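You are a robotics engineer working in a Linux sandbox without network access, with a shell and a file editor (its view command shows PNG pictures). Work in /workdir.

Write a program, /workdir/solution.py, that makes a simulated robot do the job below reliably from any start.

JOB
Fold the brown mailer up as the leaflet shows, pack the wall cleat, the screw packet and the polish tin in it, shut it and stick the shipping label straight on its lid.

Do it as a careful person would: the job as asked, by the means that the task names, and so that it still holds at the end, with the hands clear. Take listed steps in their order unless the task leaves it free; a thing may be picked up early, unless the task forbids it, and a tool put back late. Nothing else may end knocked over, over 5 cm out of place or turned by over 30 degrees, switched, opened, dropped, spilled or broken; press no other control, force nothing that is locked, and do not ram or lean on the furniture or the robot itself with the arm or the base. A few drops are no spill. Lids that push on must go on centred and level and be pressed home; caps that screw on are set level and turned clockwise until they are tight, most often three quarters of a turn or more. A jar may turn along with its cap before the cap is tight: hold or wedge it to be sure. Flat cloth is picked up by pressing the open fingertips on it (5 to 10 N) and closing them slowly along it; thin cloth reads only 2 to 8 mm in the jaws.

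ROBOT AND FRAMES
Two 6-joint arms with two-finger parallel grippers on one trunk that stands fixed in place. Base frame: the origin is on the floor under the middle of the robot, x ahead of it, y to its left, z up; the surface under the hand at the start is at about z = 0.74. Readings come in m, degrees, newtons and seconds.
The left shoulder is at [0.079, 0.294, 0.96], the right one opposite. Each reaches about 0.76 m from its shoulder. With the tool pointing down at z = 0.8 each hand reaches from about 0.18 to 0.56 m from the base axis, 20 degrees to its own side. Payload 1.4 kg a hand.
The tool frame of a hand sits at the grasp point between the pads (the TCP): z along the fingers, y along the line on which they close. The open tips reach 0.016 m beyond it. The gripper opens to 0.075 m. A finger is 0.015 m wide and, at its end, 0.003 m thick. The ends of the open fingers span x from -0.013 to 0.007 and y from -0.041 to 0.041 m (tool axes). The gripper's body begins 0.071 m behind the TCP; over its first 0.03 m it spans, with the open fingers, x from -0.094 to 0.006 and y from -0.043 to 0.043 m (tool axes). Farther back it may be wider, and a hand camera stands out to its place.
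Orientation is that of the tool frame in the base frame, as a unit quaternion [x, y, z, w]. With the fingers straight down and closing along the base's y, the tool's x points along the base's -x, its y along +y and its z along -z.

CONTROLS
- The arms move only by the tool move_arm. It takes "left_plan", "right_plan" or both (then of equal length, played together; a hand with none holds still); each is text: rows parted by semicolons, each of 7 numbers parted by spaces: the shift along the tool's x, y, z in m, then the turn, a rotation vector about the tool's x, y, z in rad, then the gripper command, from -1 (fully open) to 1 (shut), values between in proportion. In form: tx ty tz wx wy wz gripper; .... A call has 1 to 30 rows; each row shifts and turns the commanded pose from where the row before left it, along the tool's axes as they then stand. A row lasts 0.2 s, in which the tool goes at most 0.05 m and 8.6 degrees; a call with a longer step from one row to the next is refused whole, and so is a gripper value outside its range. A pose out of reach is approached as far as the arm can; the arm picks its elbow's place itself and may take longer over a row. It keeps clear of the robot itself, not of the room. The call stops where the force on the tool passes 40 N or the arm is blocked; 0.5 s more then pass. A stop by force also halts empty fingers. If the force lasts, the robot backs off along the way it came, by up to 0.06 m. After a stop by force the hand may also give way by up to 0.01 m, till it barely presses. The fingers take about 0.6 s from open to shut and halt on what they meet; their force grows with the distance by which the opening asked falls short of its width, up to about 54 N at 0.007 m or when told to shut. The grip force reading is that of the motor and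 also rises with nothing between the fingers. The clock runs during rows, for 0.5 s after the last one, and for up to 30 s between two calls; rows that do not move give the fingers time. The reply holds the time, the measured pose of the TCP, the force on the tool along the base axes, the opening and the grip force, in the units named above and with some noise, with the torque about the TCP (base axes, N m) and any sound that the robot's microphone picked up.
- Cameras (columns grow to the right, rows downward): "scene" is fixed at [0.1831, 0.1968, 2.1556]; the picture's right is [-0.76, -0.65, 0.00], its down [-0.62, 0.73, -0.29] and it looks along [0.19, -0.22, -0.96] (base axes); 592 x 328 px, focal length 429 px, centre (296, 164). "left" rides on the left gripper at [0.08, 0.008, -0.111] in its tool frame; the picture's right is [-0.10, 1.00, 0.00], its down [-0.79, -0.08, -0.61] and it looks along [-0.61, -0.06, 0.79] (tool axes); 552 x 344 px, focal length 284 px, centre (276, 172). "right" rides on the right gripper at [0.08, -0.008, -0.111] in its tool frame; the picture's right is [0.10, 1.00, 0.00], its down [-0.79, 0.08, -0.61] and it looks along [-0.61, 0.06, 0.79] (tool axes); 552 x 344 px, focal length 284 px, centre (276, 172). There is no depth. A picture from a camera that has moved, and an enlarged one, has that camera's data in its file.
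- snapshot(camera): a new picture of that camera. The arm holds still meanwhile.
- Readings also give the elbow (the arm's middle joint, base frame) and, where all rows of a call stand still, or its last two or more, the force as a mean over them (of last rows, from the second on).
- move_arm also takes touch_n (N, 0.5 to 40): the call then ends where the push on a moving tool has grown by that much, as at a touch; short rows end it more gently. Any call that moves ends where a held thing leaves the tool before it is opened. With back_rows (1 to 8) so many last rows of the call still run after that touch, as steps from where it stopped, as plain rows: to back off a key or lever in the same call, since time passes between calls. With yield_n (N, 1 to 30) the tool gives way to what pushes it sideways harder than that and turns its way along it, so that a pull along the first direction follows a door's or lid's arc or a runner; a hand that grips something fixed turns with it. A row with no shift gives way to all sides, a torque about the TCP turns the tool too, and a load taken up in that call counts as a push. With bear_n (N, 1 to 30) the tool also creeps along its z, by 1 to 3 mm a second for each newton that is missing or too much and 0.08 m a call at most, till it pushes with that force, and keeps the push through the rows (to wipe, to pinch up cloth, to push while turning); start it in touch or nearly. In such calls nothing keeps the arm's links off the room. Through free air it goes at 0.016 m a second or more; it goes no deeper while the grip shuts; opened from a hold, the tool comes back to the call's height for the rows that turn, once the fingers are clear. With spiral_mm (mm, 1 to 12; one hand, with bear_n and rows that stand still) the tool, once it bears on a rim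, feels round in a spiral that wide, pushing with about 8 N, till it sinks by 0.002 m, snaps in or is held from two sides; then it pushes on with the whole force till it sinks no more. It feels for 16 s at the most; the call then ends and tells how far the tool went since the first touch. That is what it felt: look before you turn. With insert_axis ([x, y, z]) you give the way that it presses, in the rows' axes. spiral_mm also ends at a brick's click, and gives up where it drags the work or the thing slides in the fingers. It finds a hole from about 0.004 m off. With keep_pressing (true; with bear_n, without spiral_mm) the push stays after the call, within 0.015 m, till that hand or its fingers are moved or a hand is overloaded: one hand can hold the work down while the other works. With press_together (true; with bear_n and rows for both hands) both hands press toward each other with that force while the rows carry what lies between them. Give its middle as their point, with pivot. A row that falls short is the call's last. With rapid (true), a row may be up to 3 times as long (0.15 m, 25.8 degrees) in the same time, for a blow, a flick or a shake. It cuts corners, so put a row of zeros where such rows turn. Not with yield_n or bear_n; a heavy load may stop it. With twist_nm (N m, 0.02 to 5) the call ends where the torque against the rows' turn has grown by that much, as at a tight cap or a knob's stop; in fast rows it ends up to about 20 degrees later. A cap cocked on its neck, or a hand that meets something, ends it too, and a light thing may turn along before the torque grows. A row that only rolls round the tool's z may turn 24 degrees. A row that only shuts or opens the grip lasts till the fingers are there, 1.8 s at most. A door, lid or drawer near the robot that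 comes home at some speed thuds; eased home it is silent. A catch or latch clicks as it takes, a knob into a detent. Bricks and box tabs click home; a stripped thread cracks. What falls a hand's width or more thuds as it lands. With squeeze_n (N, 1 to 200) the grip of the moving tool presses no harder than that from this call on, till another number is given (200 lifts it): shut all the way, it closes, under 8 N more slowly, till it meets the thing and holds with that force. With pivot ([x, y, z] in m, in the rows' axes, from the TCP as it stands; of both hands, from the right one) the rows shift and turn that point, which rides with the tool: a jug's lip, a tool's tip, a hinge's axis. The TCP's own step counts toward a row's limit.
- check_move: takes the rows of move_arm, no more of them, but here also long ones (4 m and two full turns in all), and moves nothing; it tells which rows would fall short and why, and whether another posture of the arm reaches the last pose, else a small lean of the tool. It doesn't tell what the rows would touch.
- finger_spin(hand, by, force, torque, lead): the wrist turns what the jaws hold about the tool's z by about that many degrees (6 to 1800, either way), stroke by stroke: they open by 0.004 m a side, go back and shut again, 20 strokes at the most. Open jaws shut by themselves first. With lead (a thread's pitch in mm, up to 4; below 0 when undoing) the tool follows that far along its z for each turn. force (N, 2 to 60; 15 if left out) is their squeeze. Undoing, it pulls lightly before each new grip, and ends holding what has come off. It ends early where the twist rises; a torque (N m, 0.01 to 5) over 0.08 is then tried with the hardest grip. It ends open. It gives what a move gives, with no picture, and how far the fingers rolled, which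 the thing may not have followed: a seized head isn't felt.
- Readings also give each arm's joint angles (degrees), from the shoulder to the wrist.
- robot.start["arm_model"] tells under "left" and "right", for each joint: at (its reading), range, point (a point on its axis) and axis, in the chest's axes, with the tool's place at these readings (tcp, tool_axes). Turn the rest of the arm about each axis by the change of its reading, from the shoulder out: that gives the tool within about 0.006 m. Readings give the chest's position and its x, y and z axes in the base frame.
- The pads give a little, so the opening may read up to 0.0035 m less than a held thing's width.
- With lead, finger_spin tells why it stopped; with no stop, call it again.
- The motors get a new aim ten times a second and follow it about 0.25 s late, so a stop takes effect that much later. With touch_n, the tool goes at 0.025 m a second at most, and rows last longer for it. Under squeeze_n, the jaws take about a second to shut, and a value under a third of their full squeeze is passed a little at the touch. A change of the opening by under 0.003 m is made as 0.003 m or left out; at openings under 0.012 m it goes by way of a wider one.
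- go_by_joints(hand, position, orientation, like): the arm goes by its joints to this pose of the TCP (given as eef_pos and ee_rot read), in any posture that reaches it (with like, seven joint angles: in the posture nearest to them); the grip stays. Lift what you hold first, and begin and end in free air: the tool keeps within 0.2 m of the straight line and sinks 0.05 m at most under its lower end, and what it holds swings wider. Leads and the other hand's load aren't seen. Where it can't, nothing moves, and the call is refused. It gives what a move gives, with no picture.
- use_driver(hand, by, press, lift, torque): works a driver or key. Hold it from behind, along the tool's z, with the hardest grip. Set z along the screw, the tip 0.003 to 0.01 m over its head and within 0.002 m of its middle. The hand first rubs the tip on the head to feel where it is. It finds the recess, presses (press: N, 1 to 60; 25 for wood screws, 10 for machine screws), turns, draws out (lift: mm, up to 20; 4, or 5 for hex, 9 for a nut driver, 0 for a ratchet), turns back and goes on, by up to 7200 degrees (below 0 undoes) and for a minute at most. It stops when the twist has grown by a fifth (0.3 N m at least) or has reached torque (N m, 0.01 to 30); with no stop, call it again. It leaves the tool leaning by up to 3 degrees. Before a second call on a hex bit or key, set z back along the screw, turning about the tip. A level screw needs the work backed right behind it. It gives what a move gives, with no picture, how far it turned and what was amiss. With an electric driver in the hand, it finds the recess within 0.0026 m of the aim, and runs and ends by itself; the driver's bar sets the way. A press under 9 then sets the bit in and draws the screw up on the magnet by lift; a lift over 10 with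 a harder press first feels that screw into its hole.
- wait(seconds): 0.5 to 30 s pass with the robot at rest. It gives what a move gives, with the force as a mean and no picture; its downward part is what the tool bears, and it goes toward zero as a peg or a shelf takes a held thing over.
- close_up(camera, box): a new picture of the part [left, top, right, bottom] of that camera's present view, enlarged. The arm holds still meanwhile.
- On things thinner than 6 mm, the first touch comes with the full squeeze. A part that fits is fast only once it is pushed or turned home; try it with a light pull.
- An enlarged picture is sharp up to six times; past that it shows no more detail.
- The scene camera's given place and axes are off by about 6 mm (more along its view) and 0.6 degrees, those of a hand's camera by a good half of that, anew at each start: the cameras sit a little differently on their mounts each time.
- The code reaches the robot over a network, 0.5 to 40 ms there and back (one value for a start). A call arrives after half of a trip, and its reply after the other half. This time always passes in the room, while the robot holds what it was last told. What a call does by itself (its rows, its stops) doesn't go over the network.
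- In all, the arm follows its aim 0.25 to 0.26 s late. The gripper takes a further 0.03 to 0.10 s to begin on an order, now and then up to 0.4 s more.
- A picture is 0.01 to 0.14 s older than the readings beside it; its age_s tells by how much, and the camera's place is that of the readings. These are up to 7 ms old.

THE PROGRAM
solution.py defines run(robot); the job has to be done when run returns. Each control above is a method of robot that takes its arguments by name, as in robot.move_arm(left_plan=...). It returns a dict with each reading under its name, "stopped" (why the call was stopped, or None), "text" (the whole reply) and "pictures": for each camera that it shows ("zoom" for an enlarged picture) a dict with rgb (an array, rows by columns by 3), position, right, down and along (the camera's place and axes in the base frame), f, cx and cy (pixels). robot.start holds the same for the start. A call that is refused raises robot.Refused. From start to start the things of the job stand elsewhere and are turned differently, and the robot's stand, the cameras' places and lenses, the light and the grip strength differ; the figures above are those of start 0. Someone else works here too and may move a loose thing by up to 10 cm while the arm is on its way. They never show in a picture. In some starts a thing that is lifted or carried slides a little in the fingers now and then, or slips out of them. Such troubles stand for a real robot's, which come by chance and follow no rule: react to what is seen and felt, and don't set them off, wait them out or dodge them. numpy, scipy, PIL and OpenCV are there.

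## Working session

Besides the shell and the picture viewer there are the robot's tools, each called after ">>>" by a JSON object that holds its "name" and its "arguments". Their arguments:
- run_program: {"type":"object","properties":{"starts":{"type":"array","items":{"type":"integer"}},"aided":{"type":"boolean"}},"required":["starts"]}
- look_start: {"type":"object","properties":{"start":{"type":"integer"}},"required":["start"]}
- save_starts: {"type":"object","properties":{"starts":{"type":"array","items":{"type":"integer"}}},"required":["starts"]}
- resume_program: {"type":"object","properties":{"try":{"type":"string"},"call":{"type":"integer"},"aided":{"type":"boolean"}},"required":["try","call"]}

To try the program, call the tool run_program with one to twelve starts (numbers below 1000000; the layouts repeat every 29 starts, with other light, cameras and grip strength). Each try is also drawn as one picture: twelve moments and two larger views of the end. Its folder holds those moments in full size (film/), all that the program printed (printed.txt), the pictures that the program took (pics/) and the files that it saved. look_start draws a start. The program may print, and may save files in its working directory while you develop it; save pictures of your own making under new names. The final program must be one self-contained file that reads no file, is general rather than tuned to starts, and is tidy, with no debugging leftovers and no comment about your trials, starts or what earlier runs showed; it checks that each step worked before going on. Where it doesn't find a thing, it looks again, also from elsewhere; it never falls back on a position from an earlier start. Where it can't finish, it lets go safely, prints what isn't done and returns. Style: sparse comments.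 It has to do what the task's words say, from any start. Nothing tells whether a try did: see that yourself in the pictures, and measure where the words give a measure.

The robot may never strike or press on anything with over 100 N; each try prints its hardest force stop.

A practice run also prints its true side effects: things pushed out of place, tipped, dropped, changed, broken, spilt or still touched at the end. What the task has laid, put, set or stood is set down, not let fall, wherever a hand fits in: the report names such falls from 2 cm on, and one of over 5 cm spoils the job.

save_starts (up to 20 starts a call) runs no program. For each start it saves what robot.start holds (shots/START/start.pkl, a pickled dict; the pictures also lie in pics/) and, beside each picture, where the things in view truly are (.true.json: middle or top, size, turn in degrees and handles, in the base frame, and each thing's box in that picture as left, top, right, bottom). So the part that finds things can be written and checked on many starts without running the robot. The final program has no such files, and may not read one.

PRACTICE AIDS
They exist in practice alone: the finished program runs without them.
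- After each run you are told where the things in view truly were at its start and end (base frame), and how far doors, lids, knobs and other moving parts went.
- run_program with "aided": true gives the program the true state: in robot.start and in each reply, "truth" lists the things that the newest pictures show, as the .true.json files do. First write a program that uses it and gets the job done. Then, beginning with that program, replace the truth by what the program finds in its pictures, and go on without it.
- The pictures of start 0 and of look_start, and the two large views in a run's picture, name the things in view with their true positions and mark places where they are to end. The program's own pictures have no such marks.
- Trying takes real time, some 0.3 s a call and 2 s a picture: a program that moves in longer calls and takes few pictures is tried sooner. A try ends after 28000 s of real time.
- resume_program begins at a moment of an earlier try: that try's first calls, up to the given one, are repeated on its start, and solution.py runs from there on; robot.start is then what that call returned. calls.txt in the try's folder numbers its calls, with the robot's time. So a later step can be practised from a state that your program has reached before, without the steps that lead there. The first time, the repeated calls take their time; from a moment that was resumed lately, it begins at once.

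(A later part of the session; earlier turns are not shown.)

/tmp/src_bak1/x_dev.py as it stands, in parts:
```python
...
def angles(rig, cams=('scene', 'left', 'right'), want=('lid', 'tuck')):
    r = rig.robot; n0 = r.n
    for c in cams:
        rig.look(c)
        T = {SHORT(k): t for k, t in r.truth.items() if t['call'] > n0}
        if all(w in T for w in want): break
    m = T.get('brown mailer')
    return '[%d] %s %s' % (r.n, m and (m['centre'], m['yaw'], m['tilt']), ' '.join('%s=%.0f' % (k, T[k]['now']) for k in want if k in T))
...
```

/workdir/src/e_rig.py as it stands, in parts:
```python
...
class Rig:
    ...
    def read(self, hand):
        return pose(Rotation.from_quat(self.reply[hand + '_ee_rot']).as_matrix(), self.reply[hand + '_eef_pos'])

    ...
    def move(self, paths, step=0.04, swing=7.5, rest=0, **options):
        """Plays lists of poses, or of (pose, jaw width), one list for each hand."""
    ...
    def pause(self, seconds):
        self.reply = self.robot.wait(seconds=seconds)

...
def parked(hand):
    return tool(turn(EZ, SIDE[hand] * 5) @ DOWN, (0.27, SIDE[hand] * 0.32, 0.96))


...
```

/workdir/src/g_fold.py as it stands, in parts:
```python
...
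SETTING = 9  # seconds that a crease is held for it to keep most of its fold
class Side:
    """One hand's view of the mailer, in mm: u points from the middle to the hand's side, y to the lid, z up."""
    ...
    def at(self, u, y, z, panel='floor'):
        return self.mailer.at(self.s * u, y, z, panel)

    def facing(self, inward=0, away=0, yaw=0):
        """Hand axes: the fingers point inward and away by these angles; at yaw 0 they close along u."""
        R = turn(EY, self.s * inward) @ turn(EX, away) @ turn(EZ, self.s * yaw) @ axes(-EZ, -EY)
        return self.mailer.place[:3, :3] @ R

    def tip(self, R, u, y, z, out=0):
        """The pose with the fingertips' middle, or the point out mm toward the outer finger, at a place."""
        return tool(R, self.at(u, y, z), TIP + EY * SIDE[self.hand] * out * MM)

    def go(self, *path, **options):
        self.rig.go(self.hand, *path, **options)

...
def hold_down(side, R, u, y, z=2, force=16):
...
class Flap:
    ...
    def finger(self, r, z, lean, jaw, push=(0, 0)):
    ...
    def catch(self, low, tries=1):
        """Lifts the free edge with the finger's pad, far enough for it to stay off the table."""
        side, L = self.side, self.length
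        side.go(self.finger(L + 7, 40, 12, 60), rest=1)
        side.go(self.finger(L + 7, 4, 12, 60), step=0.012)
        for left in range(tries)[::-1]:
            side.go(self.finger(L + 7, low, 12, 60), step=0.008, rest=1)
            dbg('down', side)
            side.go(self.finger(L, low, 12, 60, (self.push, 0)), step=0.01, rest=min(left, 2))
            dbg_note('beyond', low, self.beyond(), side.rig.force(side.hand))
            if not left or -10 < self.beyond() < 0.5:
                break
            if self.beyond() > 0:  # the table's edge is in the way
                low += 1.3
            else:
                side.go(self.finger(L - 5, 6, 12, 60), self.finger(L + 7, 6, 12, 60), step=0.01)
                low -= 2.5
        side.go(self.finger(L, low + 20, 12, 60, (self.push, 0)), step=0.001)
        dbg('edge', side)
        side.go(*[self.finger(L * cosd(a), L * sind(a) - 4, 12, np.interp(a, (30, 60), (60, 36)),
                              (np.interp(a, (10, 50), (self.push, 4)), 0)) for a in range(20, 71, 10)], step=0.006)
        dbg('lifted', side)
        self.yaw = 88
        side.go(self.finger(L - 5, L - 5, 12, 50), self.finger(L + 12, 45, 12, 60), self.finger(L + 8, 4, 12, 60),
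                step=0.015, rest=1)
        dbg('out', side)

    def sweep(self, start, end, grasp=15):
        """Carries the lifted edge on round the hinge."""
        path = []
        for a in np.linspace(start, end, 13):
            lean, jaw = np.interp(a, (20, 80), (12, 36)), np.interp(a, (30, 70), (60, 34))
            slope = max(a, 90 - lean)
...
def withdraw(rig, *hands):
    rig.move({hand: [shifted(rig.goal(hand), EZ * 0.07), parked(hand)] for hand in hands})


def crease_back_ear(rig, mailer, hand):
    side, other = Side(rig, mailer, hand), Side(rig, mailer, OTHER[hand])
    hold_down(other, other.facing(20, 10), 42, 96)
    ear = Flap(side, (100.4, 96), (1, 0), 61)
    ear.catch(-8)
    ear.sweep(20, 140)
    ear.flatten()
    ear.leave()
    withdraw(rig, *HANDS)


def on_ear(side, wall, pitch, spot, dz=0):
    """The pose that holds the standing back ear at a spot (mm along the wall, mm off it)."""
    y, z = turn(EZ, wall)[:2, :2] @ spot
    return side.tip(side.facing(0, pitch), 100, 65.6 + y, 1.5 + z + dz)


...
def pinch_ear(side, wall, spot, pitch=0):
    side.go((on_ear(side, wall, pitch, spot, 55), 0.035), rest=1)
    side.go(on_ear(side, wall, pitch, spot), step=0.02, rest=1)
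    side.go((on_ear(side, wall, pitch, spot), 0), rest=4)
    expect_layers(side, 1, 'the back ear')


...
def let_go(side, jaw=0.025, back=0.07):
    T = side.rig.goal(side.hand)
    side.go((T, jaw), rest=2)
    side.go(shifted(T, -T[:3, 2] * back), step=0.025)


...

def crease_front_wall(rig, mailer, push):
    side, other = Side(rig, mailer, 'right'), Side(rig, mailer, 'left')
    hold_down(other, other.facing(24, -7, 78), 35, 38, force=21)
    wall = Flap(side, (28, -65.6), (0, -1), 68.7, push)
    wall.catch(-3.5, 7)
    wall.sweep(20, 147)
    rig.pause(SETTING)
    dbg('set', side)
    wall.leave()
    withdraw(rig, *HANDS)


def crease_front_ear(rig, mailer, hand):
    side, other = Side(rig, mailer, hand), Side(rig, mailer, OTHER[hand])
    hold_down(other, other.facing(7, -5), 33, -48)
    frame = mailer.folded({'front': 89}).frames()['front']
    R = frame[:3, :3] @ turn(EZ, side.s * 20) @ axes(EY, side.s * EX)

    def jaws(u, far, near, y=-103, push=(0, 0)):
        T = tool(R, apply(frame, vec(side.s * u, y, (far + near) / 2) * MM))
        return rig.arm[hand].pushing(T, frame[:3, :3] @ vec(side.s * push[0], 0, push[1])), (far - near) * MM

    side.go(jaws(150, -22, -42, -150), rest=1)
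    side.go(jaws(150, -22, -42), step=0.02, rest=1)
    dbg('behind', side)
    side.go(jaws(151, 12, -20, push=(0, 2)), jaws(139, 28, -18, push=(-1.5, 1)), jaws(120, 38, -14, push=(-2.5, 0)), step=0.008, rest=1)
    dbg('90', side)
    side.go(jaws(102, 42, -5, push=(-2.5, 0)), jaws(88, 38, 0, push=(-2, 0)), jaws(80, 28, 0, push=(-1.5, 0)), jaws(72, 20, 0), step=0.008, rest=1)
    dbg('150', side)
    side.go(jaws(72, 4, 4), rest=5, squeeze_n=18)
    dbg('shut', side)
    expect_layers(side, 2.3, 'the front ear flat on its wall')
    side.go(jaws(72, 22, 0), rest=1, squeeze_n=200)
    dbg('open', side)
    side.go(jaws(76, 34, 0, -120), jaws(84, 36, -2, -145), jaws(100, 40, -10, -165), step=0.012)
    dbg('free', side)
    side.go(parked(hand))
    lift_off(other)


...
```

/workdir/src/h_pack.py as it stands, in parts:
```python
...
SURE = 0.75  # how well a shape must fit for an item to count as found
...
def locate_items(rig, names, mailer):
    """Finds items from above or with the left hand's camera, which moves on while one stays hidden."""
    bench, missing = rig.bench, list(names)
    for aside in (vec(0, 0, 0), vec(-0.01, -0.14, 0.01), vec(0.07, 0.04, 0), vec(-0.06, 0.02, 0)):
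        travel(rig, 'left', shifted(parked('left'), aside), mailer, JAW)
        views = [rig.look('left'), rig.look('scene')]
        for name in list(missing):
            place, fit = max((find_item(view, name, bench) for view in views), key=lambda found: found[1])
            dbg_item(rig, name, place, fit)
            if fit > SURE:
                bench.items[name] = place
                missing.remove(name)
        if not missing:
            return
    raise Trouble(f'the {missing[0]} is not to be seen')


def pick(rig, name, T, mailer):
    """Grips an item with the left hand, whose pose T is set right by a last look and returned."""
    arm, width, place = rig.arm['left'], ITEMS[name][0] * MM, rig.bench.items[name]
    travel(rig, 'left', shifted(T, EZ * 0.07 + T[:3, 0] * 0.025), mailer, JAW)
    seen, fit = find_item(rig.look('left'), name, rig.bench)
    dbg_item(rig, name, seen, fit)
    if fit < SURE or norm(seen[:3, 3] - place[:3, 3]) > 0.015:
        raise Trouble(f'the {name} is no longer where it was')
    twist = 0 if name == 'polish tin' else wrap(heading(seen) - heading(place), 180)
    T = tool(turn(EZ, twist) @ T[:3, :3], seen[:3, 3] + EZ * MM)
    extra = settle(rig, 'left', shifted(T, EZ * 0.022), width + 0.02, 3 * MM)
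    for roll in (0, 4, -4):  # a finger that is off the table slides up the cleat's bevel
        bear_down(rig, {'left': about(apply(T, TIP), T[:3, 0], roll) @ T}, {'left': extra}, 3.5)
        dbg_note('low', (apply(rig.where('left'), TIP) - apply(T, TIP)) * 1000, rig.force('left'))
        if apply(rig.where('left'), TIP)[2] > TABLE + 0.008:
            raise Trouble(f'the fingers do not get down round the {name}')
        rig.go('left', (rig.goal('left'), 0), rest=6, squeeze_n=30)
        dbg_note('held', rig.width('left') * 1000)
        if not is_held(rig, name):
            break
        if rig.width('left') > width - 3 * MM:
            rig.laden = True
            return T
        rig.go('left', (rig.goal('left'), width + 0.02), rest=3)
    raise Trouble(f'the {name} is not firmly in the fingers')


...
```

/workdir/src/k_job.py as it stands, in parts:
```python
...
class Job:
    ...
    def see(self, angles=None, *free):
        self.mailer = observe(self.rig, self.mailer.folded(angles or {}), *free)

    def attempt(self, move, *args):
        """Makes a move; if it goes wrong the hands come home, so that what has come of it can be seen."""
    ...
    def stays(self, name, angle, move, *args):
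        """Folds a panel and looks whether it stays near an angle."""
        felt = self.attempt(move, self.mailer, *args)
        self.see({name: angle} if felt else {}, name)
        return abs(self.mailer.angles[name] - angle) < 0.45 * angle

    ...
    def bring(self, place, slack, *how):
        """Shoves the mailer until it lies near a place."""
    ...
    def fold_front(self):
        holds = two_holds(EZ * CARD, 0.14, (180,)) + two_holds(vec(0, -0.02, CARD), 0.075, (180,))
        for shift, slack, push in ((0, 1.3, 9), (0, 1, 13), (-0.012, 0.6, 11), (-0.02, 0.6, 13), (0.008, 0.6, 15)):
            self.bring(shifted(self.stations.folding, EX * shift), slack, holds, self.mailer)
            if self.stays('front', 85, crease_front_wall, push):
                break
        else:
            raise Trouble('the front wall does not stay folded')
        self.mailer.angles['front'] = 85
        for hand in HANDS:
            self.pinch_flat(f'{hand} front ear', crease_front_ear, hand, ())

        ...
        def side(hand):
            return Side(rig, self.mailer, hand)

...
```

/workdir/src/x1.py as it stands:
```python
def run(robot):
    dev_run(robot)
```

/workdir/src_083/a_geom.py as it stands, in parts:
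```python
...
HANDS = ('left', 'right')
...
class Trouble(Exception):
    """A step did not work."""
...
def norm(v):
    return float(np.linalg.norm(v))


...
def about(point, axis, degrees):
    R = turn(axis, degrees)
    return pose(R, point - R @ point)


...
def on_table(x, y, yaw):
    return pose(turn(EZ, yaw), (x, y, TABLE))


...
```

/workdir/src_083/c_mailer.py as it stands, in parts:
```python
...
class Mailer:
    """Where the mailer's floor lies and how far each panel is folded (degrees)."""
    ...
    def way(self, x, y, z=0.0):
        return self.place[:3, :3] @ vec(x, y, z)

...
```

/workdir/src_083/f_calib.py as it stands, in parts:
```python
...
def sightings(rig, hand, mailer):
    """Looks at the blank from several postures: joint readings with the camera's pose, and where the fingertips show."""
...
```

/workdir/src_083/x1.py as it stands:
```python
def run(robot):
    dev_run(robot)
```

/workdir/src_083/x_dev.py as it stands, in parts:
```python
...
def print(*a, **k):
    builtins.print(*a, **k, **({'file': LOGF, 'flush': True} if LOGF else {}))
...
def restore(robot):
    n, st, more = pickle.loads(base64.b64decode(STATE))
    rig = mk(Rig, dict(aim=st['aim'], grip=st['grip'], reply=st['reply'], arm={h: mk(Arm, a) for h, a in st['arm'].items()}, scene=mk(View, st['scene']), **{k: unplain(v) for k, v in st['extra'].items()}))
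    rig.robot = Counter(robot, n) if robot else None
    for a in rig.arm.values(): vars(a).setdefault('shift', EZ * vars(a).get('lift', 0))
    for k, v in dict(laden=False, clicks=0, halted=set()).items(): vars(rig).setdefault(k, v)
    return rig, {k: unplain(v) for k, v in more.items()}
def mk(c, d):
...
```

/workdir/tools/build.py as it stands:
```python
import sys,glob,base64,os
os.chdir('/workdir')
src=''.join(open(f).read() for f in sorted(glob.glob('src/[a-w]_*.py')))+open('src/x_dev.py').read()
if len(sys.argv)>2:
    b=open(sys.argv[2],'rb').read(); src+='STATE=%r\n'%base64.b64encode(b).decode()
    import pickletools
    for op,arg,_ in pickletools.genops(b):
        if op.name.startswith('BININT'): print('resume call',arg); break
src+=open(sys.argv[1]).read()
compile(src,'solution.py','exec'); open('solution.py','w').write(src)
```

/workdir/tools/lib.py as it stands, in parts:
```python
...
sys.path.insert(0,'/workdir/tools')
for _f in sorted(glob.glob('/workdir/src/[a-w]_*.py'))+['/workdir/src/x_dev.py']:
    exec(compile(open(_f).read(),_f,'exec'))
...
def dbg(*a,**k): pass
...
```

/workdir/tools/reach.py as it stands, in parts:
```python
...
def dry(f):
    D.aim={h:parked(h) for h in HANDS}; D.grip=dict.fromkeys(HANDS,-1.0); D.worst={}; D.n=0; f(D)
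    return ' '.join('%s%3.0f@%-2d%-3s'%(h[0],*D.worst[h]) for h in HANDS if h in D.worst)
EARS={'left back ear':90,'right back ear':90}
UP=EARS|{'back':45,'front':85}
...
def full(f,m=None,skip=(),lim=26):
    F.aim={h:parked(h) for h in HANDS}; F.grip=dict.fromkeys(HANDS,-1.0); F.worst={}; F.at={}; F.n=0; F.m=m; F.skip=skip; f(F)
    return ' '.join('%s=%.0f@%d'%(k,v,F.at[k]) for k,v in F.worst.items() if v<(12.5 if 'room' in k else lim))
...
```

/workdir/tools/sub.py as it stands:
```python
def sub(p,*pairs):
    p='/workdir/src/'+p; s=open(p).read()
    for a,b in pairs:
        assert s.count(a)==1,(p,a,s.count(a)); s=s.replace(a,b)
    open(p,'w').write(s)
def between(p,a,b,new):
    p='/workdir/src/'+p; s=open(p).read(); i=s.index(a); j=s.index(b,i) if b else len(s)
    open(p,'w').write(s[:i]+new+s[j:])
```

```bash
cd /workdir && grep -n "items" src/d_xlabel.py && python3 - <<'E'
exec(open('tools/sub.py').read())
sub('h_pack.py',("""            if fit > SURE:
                bench.items[name] = place
                missing.remove(name)
""","""            if fit > SURE:
                if norm(place[:3, 3] - bench.sightings.get(name, 0)) > 0.006:  # else a closer look may know better
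                    bench.items[name], bench.sightings[name] = place, place[:3, 3]
                missing.remove(name)
"""),
("""    if fit < SURE or norm(seen[:3, 3] - place[:3, 3]) > 0.015:
""","""    if fit > SURE:
        rig.bench.items[name] = seen
    if fit < SURE or norm(seen[:3, 3] - place[:3, 3]) > 0.015:
"""))
sub('g_fold.py',
("hold_down(other, other.facing(7, -5), 33, -48)","hold_down(other, other.facing(4, 5), 50, -57)  # this finger also backs the wall"),
("""        dbg('lifted', side)
        self.yaw = 88
        side.go(self.finger(L - 5, L - 5, 12, 50), self.finger(L + 12, 45, 12, 60), self.finger(L + 8, 4, 12, 60),
                step=0.015, rest=1)
        dbg('out', side)

    def sweep(self, start, end, grasp=15):
        \"\"\"Carries the lifted edge on round the hinge.\"\"\"
        path = []
        for a in np.linspace(start, end, 13):
""","""        dbg('lifted', side)
        side.go(self.finger(L - 5, L - 5, 12, 50), step=0.015)

    def sweep(self, end, grasp=15):
        \"\"\"Gets a finger under the lifted edge and carries it on round the hinge.\"\"\"
        self.yaw, path = 88, []
        self.side.go(self.finger(self.length + 12, 45, 12, 60), self.finger(self.length + 8, 4, 12, 60), step=0.015, rest=1)
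        dbg('out', self.side)
        for a in np.linspace(20, end, 13):
"""),
("    ear.sweep(20, 140)\n","    ear.sweep(140)\n"),
("""def crease_front_wall(rig, mailer, push):
""","""def ease_front_wall(rig, mailer):
    \"\"\"Raises the floor from the held front wall, so that the wall then stands off the table.\"\"\"
    right, left = Side(rig, mailer, 'right'), Side(rig, mailer, 'left')
    back = mailer.angles['back']

    def swing(*angles):
        places = [about(mailer.at(0, -65.6, 1.5), mailer.way(1, 0), a) @ mailer.place for a in angles]
        left.go(*[on_ear(Side(rig, Mailer(place), 'left'), back - a / 2, -a / 2, (30, 38))
                  for place, a in zip(places, angles)], step=0.01, rest=1)
        dbg('tilt%d' % angles[-1], left)

    R = right.facing(10, 12, 88)
    hold_down(right, R, 35, -84)
    pinch_ear(left, back, (30, 38))
    swing(10, 20, 30, 40, 50, 58)
    rig.pause(SETTING)
    swing(50, 40, 30)
    right.go(right.tip(R, 35, -86, 15), right.tip(R, 35, -100, 55), right.tip(R, 50, -100, 100), step=0.015)
    swing(20, 10, 0)
    let_go(left)
    withdraw(rig, *HANDS)


def crease_front_wall(rig, mailer, push):
"""),
("""    wall.catch(-3.5, 7)
    wall.sweep(20, 147)
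""","""    if push:
        wall.catch(-3.5, 7)
    else:
        side.go(side.tip(side.facing(10, 12, 88), 28, -110, 90))
    wall.sweep(147)
"""))
E
cat > /tmp/r1.py <<'E'
exec(open('/workdir/tools/reach.py').read())
for x,y in ((0.378,0),(0.366,0),(0.372,0.06),(0.378,-0.06),(0.39,-0.12)):
    m=Mailer(on_table(x,y,-90),EARS|{'back':43,'lid':-10})
    print(x,y,'ease',full(lambda D: ease_front_wall(D,m),None),'|',dry(lambda D: ease_front_wall(D,m)))
    print('   crease0',full(lambda D: crease_front_wall(D,m,0),m,('front','left front ear','right front ear','floor')),'|',dry(lambda D: crease_front_wall(D,m,0)))
    print('   crease9',full(lambda D: crease_front_wall(D,m,9),m,('front','left front ear','right front ear','floor')),'|',dry(lambda D: crease_front_wall(D,m,9)))
    m=Mailer(m.place,UP)
    for h in HANDS: print('   ear',h,full(lambda D: crease_front_ear(D,m,h),m,('left front ear','right front ear','floor')),'|',dry(lambda D: crease_front_ear(D,m,h)))
E
python3 /tmp/r1.py
```

```text
94:        self.label, self.items = None, {}
0.378 0 ease arms=3@7 l:room=-1@13 | l -1@13+3  r 13@13+3 
   crease0 l:table=14@5 arms=17@8 l:left back ear=-1@5 | l 13@10+3  r 13@10+3 
   crease9 l:table=14@5 arms=17@14 l:left back ear=-1@5 r:body=25@8 | l 13@16+3  r 13@16+3 
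   ear left arms=18@10 r:front=-1@12 l:front=6@9 | l 13@11+3  r 13@13+3 
   ear right arms=18@10 l:front=-1@12 r:front=6@9 | l 13@13+3  r 13@11+3 
0.366 0 ease arms=3@7 l:room=2@13 | l  2@13+3  r 13@13+3 
   crease0 l:table=15@5 arms=17@8 l:left back ear=-1@5 r:body=21@7 | l 13@10+3  r 13@10+3 
   crease9 l:table=15@5 arms=17@14 l:left back ear=-1@5 r:body=14@7 | l 13@16+3  r 13@16+3 
   ear left arms=17@10 r:front=-1@12 l:front=6@7 | l 13@11+3  r 13@13+3 
   ear right arms=17@10 l:front=-1@12 r:front=6@7 | l 13@13+3  r 13@11+3 
0.372 0.06 ease arms=5@7 l:room=6@13 | l  6@13+3  r 13@13+3 
   crease0 l:table=18@5 l:left back ear=1@5 arms=19@8 r:body=26@7 | l 13@10+3  r 13@10+3 
   crease9 l:table=18@5 l:left back ear=1@5 arms=19@14 r:body=20@7 | l 13@16+3  r 13@16+3 
   ear left arms=9@10 r:front=-1@3 l:front=6@7 | l 13@11+3  r 13@13+3 
   ear right l:front=-1@3 r:front=6@9 | l 13@13+3  r 13@11+3 
0.378 -0.06 ease arms=4@7 l:room=-14@13 | l-14@13+3  r 13@13+3 
   crease0 l:table=10@5 arms=17@8 l:left back ear=-1@5 | l 13@10+3  r 13@10+3 
   crease9 l:table=10@5 arms=17@14 l:left back ear=-1@5 r:body=25@8 | l 13@16+3  r 13@16+3 
   ear left r:front=-1@12 l:front=6@7 | l 13@11+3  r 13@13+3 
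   ear right arms=10@10 l:front=-1@3 r:front=6@7 | l 13@13+3  r 13@11+3 
0.39 -0.12 ease arms=10@7 l:room=-14@13 | l-14@13+3  r 13@13+3 
   crease0 l:room=1@1 l:table=5@5 arms=18@8 l:left back ear=-1@5 | l  1@1 far r 13@10+3 
   crease9 l:room=1@1 l:table=5@5 arms=18@14 l:left back ear=-1@5 | l  1@1 far r 13@16+3 
   ear left r:front=-1@3 l:front=6@7 | l 13@11+3  r 13@13+3 
   ear right arms=4@10 l:front=-1@3 r:front=6@7 | l 13@13+3  r 13@11+3 
```

```bash
cd /workdir && cat > /tmp/r2.py <<'E'
exec(open('/workdir/tools/reach.py').read())
import inspect
src=open('/workdir/src/g_fold.py').read()
def fn(name): 
    i=src.index('def '+name); j=src.index('\n\n\n',i); return src[i:j]
P=((0.378,0),(0.372,0.06),(0.378,-0.06),(0.39,-0.12))
for inw,away,u in ((4,2,50),(4,5,50),(10,5,50),(10,5,60),(14,5,45),(4,5,65)):
    exec(fn('crease_front_ear').replace('facing(4, 5), 50','facing(%d, %d), %d'%(inw,away,u)))
    out=[]
    for x,y in P:
        m=Mailer(on_table(x,y,-90),UP)
        for h in HANDS: out.append(full(lambda D: crease_front_ear(D,m,h),m,('left front ear','right front ear','floor','front'),lim=20))
    print(inw,away,u,out)
E
python3 /tmp/r2.py; cat > /tmp/r3.py <<'E'
exec(open('/workdir/tools/reach.py').read())
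src=open('/workdir/src/g_fold.py').read()
def fn(name): 
    i=src.index('def '+name); j=src.index('\n\n\n',i); return src[i:j]
P=((0.378,0),(0.372,0.06),(0.378,-0.06),(0.39,-0.12))
for inw,away,yaw,u,s in ((10,12,88,70,0.5),(20,12,88,60,0.3),(20,12,88,75,0.3),(20,12,88,75,0.15),(25,12,88,70,0),(15,10,0,60,0.3),(20,15,45,70,0.3)):
    exec(fn('ease_front_wall').replace('facing(10, 12, 88)','facing(%d, %d, %d)'%(inw,away,yaw)).replace('R, 35,','R, %d,'%u).replace('R, 50,','R, %d,'%(u+15)).replace('a / 2','a * %f'%s))
    out=[]
    for x,y in P:
        m=Mailer(on_table(x,y,-90),EARS|{'back':43,'lid':-10})
        out.append(full(lambda D: ease_front_wall(D,m),None,lim=30))
    print(inw,away,yaw,u,s,out)
E
python3 /tmp/r3.py
```

```text
4 2 50 ['r:right back ear=14@3', 'l:left back ear=14@3', 'arms=17@10 r:right back ear=13@3', 'l:left back ear=14@3', 'r:right back ear=14@3', 'arms=17@10 l:left back ear=13@3', 'r:right back ear=14@3', 'arms=12@10 l:left back ear=12@3']
4 5 50 ['arms=18@10', 'arms=18@10', 'arms=9@10', '', '', 'arms=10@10 l:left back ear=20@3', '', 'arms=4@10 l:left back ear=19@3']
10 5 50 ['r:right back ear=16@3', 'l:left back ear=16@3', 'r:right back ear=14@3', 'l:left back ear=17@3', 'r:right back ear=17@3', 'l:left back ear=14@3', 'r:right back ear=18@3', 'l:left back ear=12@3']
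10 5 60 ['r:right back ear=13@3', 'l:left back ear=13@3', 'r:right back ear=12@3', 'l:left back ear=14@3', 'r:right back ear=14@3', 'l:left back ear=12@3', 'r:right back ear=14@3', 'l:left back ear=10@3']
14 5 45 ['r:right back ear=14@3', 'l:left back ear=14@3', 'r:right back ear=12@3', 'l:left back ear=15@3', 'r:right back ear=15@3', 'l:left back ear=12@3', 'r:right back ear=17@3', 'l:left back ear=10@3']
4 5 65 ['r:right back ear=15@3', 'l:left back ear=15@3', 'r:right back ear=14@3', 'l:left back ear=16@3', 'r:right back ear=16@3', 'l:left back ear=14@3', 'r:right back ear=17@3', 'arms=17@10 l:left back ear=12@3']
10 12 88 70 0.5 ['l:room=-1@13', 'l:room=6@13', 'l:room=-14@13', 'l:room=-14@13']
20 12 88 60 0.3 ['r:table=30@3 l:room=-1@13', 'r:table=28@3 l:room=6@13', 'l:room=-14@13', 'l:room=-14@13']
20 12 88 75 0.3 ['r:table=30@3 l:room=-1@13', 'r:table=29@3 l:room=6@13', 'l:room=-14@13', 'l:room=-14@13']
20 12 88 75 0.15 ['r:table=30@3 l:room=-1@13', 'r:table=29@3 l:room=6@13 l:body=28@7', 'l:room=-14@13', 'l:room=-14@13']
25 12 88 70 0 ['r:table=27@3 l:room=-1@13 l:body=8@7', 'r:table=26@3 l:room=6@13 l:body=8@7', 'r:table=29@3 l:room=-14@13 l:body=8@7', 'r:table=29@3 l:room=-14@13 l:body=18@7']
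15 10 0 60 0.3 ['r:body=8@9 l:room=-1@13', 'r:table=30@3 r:body=2@3 l:room=6@13', 'r:body=8@9 l:room=-14@13', 'r:body=18@9 l:room=-12@13']
20 15 45 70 0.3 ['r:body=7@3 l:room=-1@13', 'r:table=29@3 r:body=2@9 l:room=6@13', 'r:body=6@3 l:room=-14@13', 'r:body=17@9 l:room=-12@13']
```

```bash
cd /workdir && python3 - <<'E'
exec(open('tools/sub.py').read())
sub('g_fold.py',("other.facing(4, 5), 50, -57","other.facing(8, 5), 50, -57"),
("back - a / 2, -a / 2, (30, 38))","back - 0.4 * a, -0.4 * a, (30, 38))"),
("""    R = right.facing(10, 12, 88)
    hold_down(right, R, 35, -84)""","""    R = right.facing(18, 12, 88)
    hold_down(right, R, 62, -84)"""),
("right.go(right.tip(R, 35, -86, 15), right.tip(R, 35, -100, 55), right.tip(R, 50, -100, 100), step=0.015)","right.go(right.tip(R, 62, -85, 15), right.tip(R, 66, -95, 55), right.tip(R, 80, -95, 100), step=0.015)"),
("""    let_go(left)
    withdraw(rig, *HANDS)


def crease_front_wall""","""    let_go(left)
    rig.move({hand: [parked(hand)] for hand in HANDS})


def crease_front_wall"""))
sub('d_xlabel.py',("self.label, self.items = None, {}","self.label, self.items, self.sightings = None, {}, {}"))
sub('x_dev.py',("    return rig, {k: unplain","    if rig.bench: vars(rig.bench).setdefault('sightings', {})\n    return rig, {k: unplain"))
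between('k_job.py',"        for shift, slack, push in ((0, 1.3, 9)","        self.mailer.angles['front'] = 85","""        for count, (slack, push) in enumerate(((1.3, 9), (1, 13), (0.6, 11), (0.6, 13), (0.6, 15))):
            self.bring(self.stations.folding, slack, holds, self.mailer)
            overhang = self.rig.bench.front - self.mailer.at(0, -134.3)[0]
            if overhang < (0.035 if count % 2 else 0.002) and self.attempt(ease_front_wall, self.mailer):
                self.see({'front': 25}, 'front', 'back')
                push = 0
            if self.stays('front', 85, crease_front_wall, push * (self.mailer.angles['front'] < 20)):
                break
        else:
            raise Trouble('the front wall does not stay folded')
""")
E
sed -n '/def fold_front/,/def roll_walls/p' src/k_job.py; python3 /tmp/r1.py 2>&1 | grep ease; ls runs | tail -14; ls runs/086_start14
```

```text
    def fold_front(self):
        holds = two_holds(EZ * CARD, 0.14, (180,)) + two_holds(vec(0, -0.02, CARD), 0.075, (180,))
        for count, (slack, push) in enumerate(((1.3, 9), (1, 13), (0.6, 11), (0.6, 13), (0.6, 15))):
            self.bring(self.stations.folding, slack, holds, self.mailer)
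            overhang = self.rig.bench.front - self.mailer.at(0, -134.3)[0]
            if overhang < (0.035 if count % 2 else 0.002) and self.attempt(ease_front_wall, self.mailer):
                self.see({'front': 25}, 'front', 'back')
                push = 0
            if self.stays('front', 85, crease_front_wall, push * (self.mailer.angles['front'] < 20)):
                break
        else:
            raise Trouble('the front wall does not stay folded')
        self.mailer.angles['front'] = 85
        for hand in HANDS:
            self.pinch_flat(f'{hand} front ear', crease_front_ear, hand, ())

    def roll_walls(self, rig):
0.378 0 ease  | l 13@13+3  r 13@13+3 
   crease0 l:table=14@5 arms=17@8 l:left back ear=-1@5 | l 13@10+3  r 13@10+3 
   crease9 l:table=14@5 arms=17@14 l:left back ear=-1@5 r:body=25@8 | l 13@16+3  r 13@16+3 
0.366 0 ease  | l 13@13+3  r 13@13+3 
   crease0 l:table=15@5 arms=17@8 l:left back ear=-1@5 r:body=21@7 | l 13@10+3  r 13@10+3 
   crease9 l:table=15@5 arms=17@14 l:left back ear=-1@5 r:body=14@7 | l 13@16+3  r 13@16+3 
0.372 0.06 ease  | l 13@13+3  r 13@13+3 
   crease0 l:table=18@5 l:left back ear=1@5 arms=19@8 r:body=26@7 | l 13@10+3  r 13@10+3 
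   crease9 l:table=18@5 l:left back ear=1@5 arms=19@14 r:body=20@7 | l 13@16+3  r 13@16+3 
0.378 -0.06 ease l:room=7@12 | l  7@12+3  r 13@13+3 
   crease0 l:table=10@5 arms=17@8 l:left back ear=-1@5 | l 13@10+3  r 13@10+3 
   crease9 l:table=10@5 arms=17@14 l:left back ear=-1@5 r:body=25@8 | l 13@16+3  r 13@16+3 
0.39 -0.12 ease l:room=-5@5 | l -5@4 far r 13@13+3 
   crease0 l:room=1@1 l:table=5@5 arms=18@8 l:left back ear=-1@5 | l  1@1 far r 13@10+3 
   crease9 l:room=1@1 l:table=5@5 arms=18@14 l:left back ear=-1@5 | l  1@1 far r 13@16+3 
084_start9
085_start12
086_start0
086_start1
086_start12
086_start14
086_start17
086_start20
086_start23
086_start25
086_start28
086_start4
086_start6
086_start9
calls.txt
ck_1.pkl
ck_2.pkl
ck_3.pkl
film
film.png
log.pkl
log.txt
pics
printed.txt
solution.py
```

```bash
cd /workdir && python3 tools/build.py src/x1.py && python3 -m pyflakes solution.py 2>/dev/null | head
```

```text
(no output)
```

>>> {"name": "run_program", "arguments": {"starts": [0,1,4,6,9,12,14,17,20,23,25,28], "aided": true}}

```text
start 0: the program ran to its end; ended at 850 s after 465 calls; force stops 0; side effects: none; picture: runs/087_start0/film.png
truly, at the start (base frame, m): brown mailer middle [0.421, -0.071, 0.741], turned -73.0 degrees; wall cleat middle [0.398, 0.234, 0.748], turned -96.0 degrees; brown mailer inside top [0.425, -0.07, 0.743], turned -73.0 degrees; screw packet middle [0.592, 0.203, 0.748], turned -143.0 degrees; polish tin middle [0.391, 0.313, 0.748], turned -163.0 degrees; shipping label middle [0.534, -0.397, 0.815], turned -81.0 degrees; brown mailer front wall middle [0.325, -0.099, 0.741], turned to 0.0 degrees (shut 90.0, open 0.0); brown mailer left inner wall middle [0.36, 0.133, 0.741], turned to 0.0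 degrees (shut 90.0, open 0.0); brown mailer left wall top middle [0.371, 0.098, 0.741], turned to 0.0 degrees (shut 90.0, open 0.0); brown mailer right front ear middle [0.364, -0.223, 0.741], turned to -0.0 degrees (shut 90.0, open 0.0); brown mailer left outer wall middle [0.381, 0.061, 0.741], turned to 0.0 degrees (shut 90.0, open 0.0); brown mailer left front ear middle [0.289, 0.025, 0.741], turned to -0.0 degrees (shut 90.0, open 0.0); brown mailer right outer wall middle [0.461, -0.203, 0.741], turned to 0.0 degrees (shut 90.0, open 0.0); brown mailer left back ear middle [0.478, 0.081, 0.741], turned to 0.0 degrees (shut 90.0, open 0.0); brown mailer right wall top middle [0.471, -0.239, 0.741], turned to 0.0 degrees (shut 90.0, open 0.0); brown mailer back wall middle [0.517, -0.042, 0.741], turned to -0.0 degrees (shut 90.0, open 0.0)
truly, at the end (base frame, m): shipping label middle [0.388, -0.026, 0.81], turned -85.0 degrees; brown mailer right wall top middle [0.386, -0.106, 0.811], turned to 80.8 degrees (shut 90.0, open 0.0); brown mailer left wall top middle [0.373, 0.094, 0.811], turned to 80.3 degrees (shut 90.0, open 0.0); brown mailer right front ear middle [0.35, -0.108, 0.775], turned to 89.6 degrees (shut 90.0, open 0.0); brown mailer left outer wall middle [0.373, 0.097, 0.776], turned to 89.7 degrees (shut 90.0, open 0.0); brown mailer right outer wall middle [0.386, -0.109, 0.776], turned to 89.7 degrees (shut 90.0, open 0.0); brown mailer right inner wall middle [0.386, -0.102, 0.778], turned to 98.5 degrees (shut 90.0, open 0.0); brown mailer left inner wall middle [0.373, 0.09, 0.778], turned to 99.1 degrees (shut 90.0, open 0.0); brown mailer right lid wing middle [0.386, -0.097, 0.782], turned to 92.0 degrees (shut 90.0, open 0.0);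 brown mailer left lid wing middle [0.374, 0.085, 0.782], turned to 91.6 degrees (shut 90.0, open 0.0); label feeder middle [0.567, -0.392, 0.777], turned -81.0 degrees; brown mailer front wall middle [0.314, -0.01, 0.776], turned to 89.4 degrees (shut 90.0, open 0.0); brown mailer tuck flap middle [0.317, -0.01, 0.775], turned to 88.6 degrees (shut 90.0, open 0.0); brown mailer lid middle [0.38, -0.006, 0.808], turned to 91.1 degrees (shut 90.0, open 0.0); brown mailer back wall middle [0.444, -0.002, 0.776], turned to 91.0 degrees (shut 90.0, open 0.0)
truly, parts that move: brown mailer front wall turns from 90 (shut) to 0 (open) degrees: 0 at the start, -0.1 to 141.8 on the way, 89.4 at the end; brown mailer left inner wall turns from 90 (shut) to 0 (open) degrees: 0 at the start, 0 to 110.6 on the way, 99.1 at the end; brown mailer left wall top turns from 90 (shut) to 0 (open) degrees: 0 at the start, -0.1 to 96.9 on the way, 80.3 at the end; brown mailer right front ear turns from 90 (shut) to 0 (open) degrees: -0 at the start, -14.2 to 172 on the way, 89.6 at the end; brown mailer left outer wall turns from 90 (shut) to 0 (open) degrees: 0 at the start, -0.1 to 90.4 on the way, 89.7 at the end; brown mailer left front ear turns from 90 (shut) to 0 (open) degrees: -0 at the start, -14.2 to 172 on the way, 89.6 at the end; brown mailer right outer wall turns from 90 (shut) to 0 (open) degrees: 0 at the start, 0 to 90.4 on the way, 89.7 at the end; brown mailer left back ear turns from 90 (shut) to 0 (open) degrees: 0 at the start, 0 to 172 on the way, 89.6 at the end
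DONE 465

start 1: the program ran to its end; ended at 1032 s after 567 calls; force stops 0; side effects: none; picture: runs/087_start1/film.png
truly, at the start (base frame, m): brown mailer middle [0.402, 0.041, 0.741], turned -125.0 degrees; wall cleat middle [0.414, 0.364, 0.748], turned 1.0 degrees; brown mailer inside top [0.405, 0.038, 0.743], turned -125.0 degrees; screw packet middle [0.501, 0.396, 0.748], turned -149.0 degrees; polish tin middle [0.586, 0.308, 0.748], turned 84.0 degrees; shipping label middle [0.479, -0.401, 0.815], turned -53.0 degrees; brown mailer right front ear middle [0.246, -0.009, 0.741], turned to -0.0 degrees (shut 90.0, open 0.0); brown mailer right outer wall middle [0.322, -0.072, 0.741], turned to 0.0 degrees (shut 90.0, open 0.0); brown mailer right wall top middle [0.301, -0.104, 0.741], turned to 0.0 degrees (shut 90.0, open 0.0); brown mailer right inner wall middle [0.279, -0.134, 0.741], turned to 0.0 degrees (shut 90.0, open 0.0); brown mailer left front ear middle [0.395, 0.203, 0.741], turned to -0.0 degrees (shut 90.0, open 0.0); brown mailer front wall middle [0.32, 0.098, 0.741], turned to 0.0 degrees (shut 90.0, open 0.0); brown mailer right back ear middle [0.408, -0.122, 0.741], turned to 0.0 degrees (shut 90.0, open 0.0); brown mailer left wall top middle [0.502, 0.185, 0.741], turned to 0.0 degrees (shut 90.0, open 0.0); brown mailer left inner wall middle [0.524, 0.215, 0.741], turned to 0.0 degrees (shut 90.0, open 0.0); brown mailer left outer wall middle [0.481, 0.154, 0.741], turned to 0.0 degrees (shut 90.0, open 0.0)
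truly, at the end (base frame, m): brown mailer middle [0.428, -0.006, 0.741], turned -49.0 degrees; shipping label middle [0.447, -0.017, 0.81], turned -48.0 degrees; brown mailer left wall top middle [0.363, 0.07, 0.811], turned to 79.0 degrees (shut 90.0, open 0.0); label feeder middle [0.505, -0.381, 0.777], turned -53.0 degrees; brown mailer left outer wall middle [0.36, 0.072, 0.776], turned to 89.7 degrees (shut 90.0, open 0.0); brown mailer left lid wing middle [0.369, 0.063, 0.782], turned to 93.5 degrees (shut 90.0, open 0.0); brown mailer right front ear middle [0.466, -0.106, 0.775], turned to 89.6 degrees (shut 90.0, open 0.0); brown mailer front wall middle [0.378, -0.049, 0.776], turned to 89.4 degrees (shut 90.0, open 0.0); brown mailer tuck flap middle [0.38, -0.047, 0.775], turned to 88.6 degrees (shut 90.0, open 0.0); brown mailer right wall top middle [0.493, -0.082, 0.811], turned to 80.7 degrees (shut 90.0, open 0.0); brown mailer right lid wing middle [0.488, -0.075, 0.782], turned to 92.2 degrees (shut 90.0, open 0.0); brown mailer right inner wall middle [0.491, -0.079, 0.778], turned to 98.6 degrees (shut 90.0, open 0.0); brown mailer right outer wall middle [0.496, -0.084, 0.776], turned to 89.7 degrees (shut 90.0, open 0.0); brown mailer lid middle [0.428, -0.006, 0.808], turned to 91.1 degrees (shut 90.0, open 0.0); brown mailer back wall middle [0.477, 0.036, 0.776], turned to 91.0 degrees (shut 90.0, open 0.0); fence lock lever middle [0.64, 0.56, 0.935], turned to -0.0 degrees (shut 0.0, open 75.0)
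truly, parts that move: brown mailer right front ear turns from 90 (shut) to 0 (open) degrees: -0 at the start, -11.4 to 172 on the way, 89.6 at the end; brown mailer right outer wall turns from 90 (shut) to 0 (open) degrees: 0 at the start, 0 to 90.4 on the way, 89.7 at the end; brown mailer right wall top turns from 90 (shut) to 0 (open) degrees: 0 at the start, 0 to 98.1 on the way, 80.7 at the end; brown mailer right inner wall turns from 90 (shut) to 0 (open) degrees: 0 at the start, 0 to 110.7 on the way, 98.6 at the end; brown mailer left front ear turns from 90 (shut) to 0 (open) degrees: -0 at the start, -11.4 to 172 on the way, 89.6 at the end; brown mailer front wall turns from 90 (shut) to 0 (open) degrees: 0 at the start, 0 to 140.5 on the way, 89.4 at the end; brown mailer right back ear turns from 90 (shut) to 0 (open) degrees: 0 at the start, 0 to 172 on the way, 89.6 at the end; brown mailer left wall top turns from 90 (shut) to 0 (open) degrees: 0 at the start, 0 to 92.6 on the way, 79 at the end
DONE 567

start 4: the program ran to its end; ended at 596 s after 348 calls; force stops 3, the hardest at 52 N; side effects: none; picture: runs/087_start4/film.png
truly, at the start (base frame, m): brown mailer middle [0.292, -0.035, 0.741], turned -84.0 degrees; wall cleat middle [0.231, 0.339, 0.748], turned 93.0 degrees; brown mailer inside top [0.296, -0.034, 0.743], turned -84.0 degrees; screw packet middle [0.437, 0.225, 0.748], turned 112.0 degrees; polish tin middle [0.393, 0.343, 0.748], turned -48.0 degrees; shipping label middle [0.402, -0.331, 0.815], turned -116.0 degrees; brown mailer right outer wall middle [0.306, -0.172, 0.741], turned to 0.0 degrees (shut 90.0, open 0.0); brown mailer back wall middle [0.392, -0.025, 0.741], turned to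 -0.0 degrees (shut 90.0, open 0.0); brown mailer right back ear middle [0.404, -0.153, 0.741], turned to 0.0 degrees (shut 90.0, open 0.0); brown mailer right wall top middle [0.31, -0.21, 0.741], turned to 0.0 degrees (shut 90.0, open 0.0); brown mailer front wall middle [0.193, -0.045, 0.741], turned to 0.0 degrees (shut 90.0, open 0.0); brown mailer right front ear middle [0.207, -0.174, 0.741], turned to -0.0 degrees (shut 90.0, open 0.0); brown mailer right inner wall middle [0.314, -0.247, 0.741], turned to 0.0 degrees (shut 90.0, open 0.0); brown mailer left inner wall middle [0.27, 0.177, 0.741], turned to 0.0 degrees (shut 90.0, open 0.0); brown mailer left wall top middle [0.274, 0.14, 0.741], turned to 0.0 degrees (shut 90.0, open 0.0); brown mailer right lid wing middle [0.503, -0.132, 0.741], turned to 0.0 degrees (shut 90.0, open 0.0)
truly, at the end (base frame, m): brown mailer middle [0.369, -0.01, 0.741], turned -88.0 degrees; wall cleat middle [0.499, 0.353, 0.748], turned 91.0 degrees; brown mailer inside top [0.373, -0.01, 0.743], turned -88.0 degrees; screw packet middle [0.283, 0.345, 0.748], turned 91.0 degrees; polish tin middle [0.393, 0.343, 0.748], turned -48.0 degrees; shipping label middle [0.402, -0.331, 0.815], turned -116.0 degrees; label feeder middle [0.432, -0.345, 0.777], turned -116.0 degrees; brown mailer right front ear middle [0.293, -0.142, 0.771], turned to -9.7 degrees (shut 90.0, open 0.0); brown mailer right inner wall middle [0.377, -0.223, 0.742], turned to -0.3 degrees (shut 90.0, open 0.0); brown mailer left inner wall middle [0.36, 0.203, 0.742], turned to -0.1 degrees (shut 90.0, open 0.0); brown mailer right wall top middle [0.376, -0.185, 0.742], turned to -0.1 degrees (shut 90.0, open 0.0); brown mailer left wall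 top middle [0.362, 0.166, 0.742], turned to 0.2 degrees (shut 90.0, open 0.0); brown mailer left front ear middle [0.314, 0.099, 0.782], turned to 69.2 degrees (shut 90.0, open 0.0); brown mailer right outer wall middle [0.374, -0.148, 0.742], turned to 0.3 degrees (shut 90.0, open 0.0); brown mailer left outer wall middle [0.363, 0.128, 0.742], turned to 0.0 degrees (shut 90.0, open 0.0); fence lock lever middle [0.54, 0.51, 0.935], turned to -0.0 degrees (shut 0.0, open 75.0)
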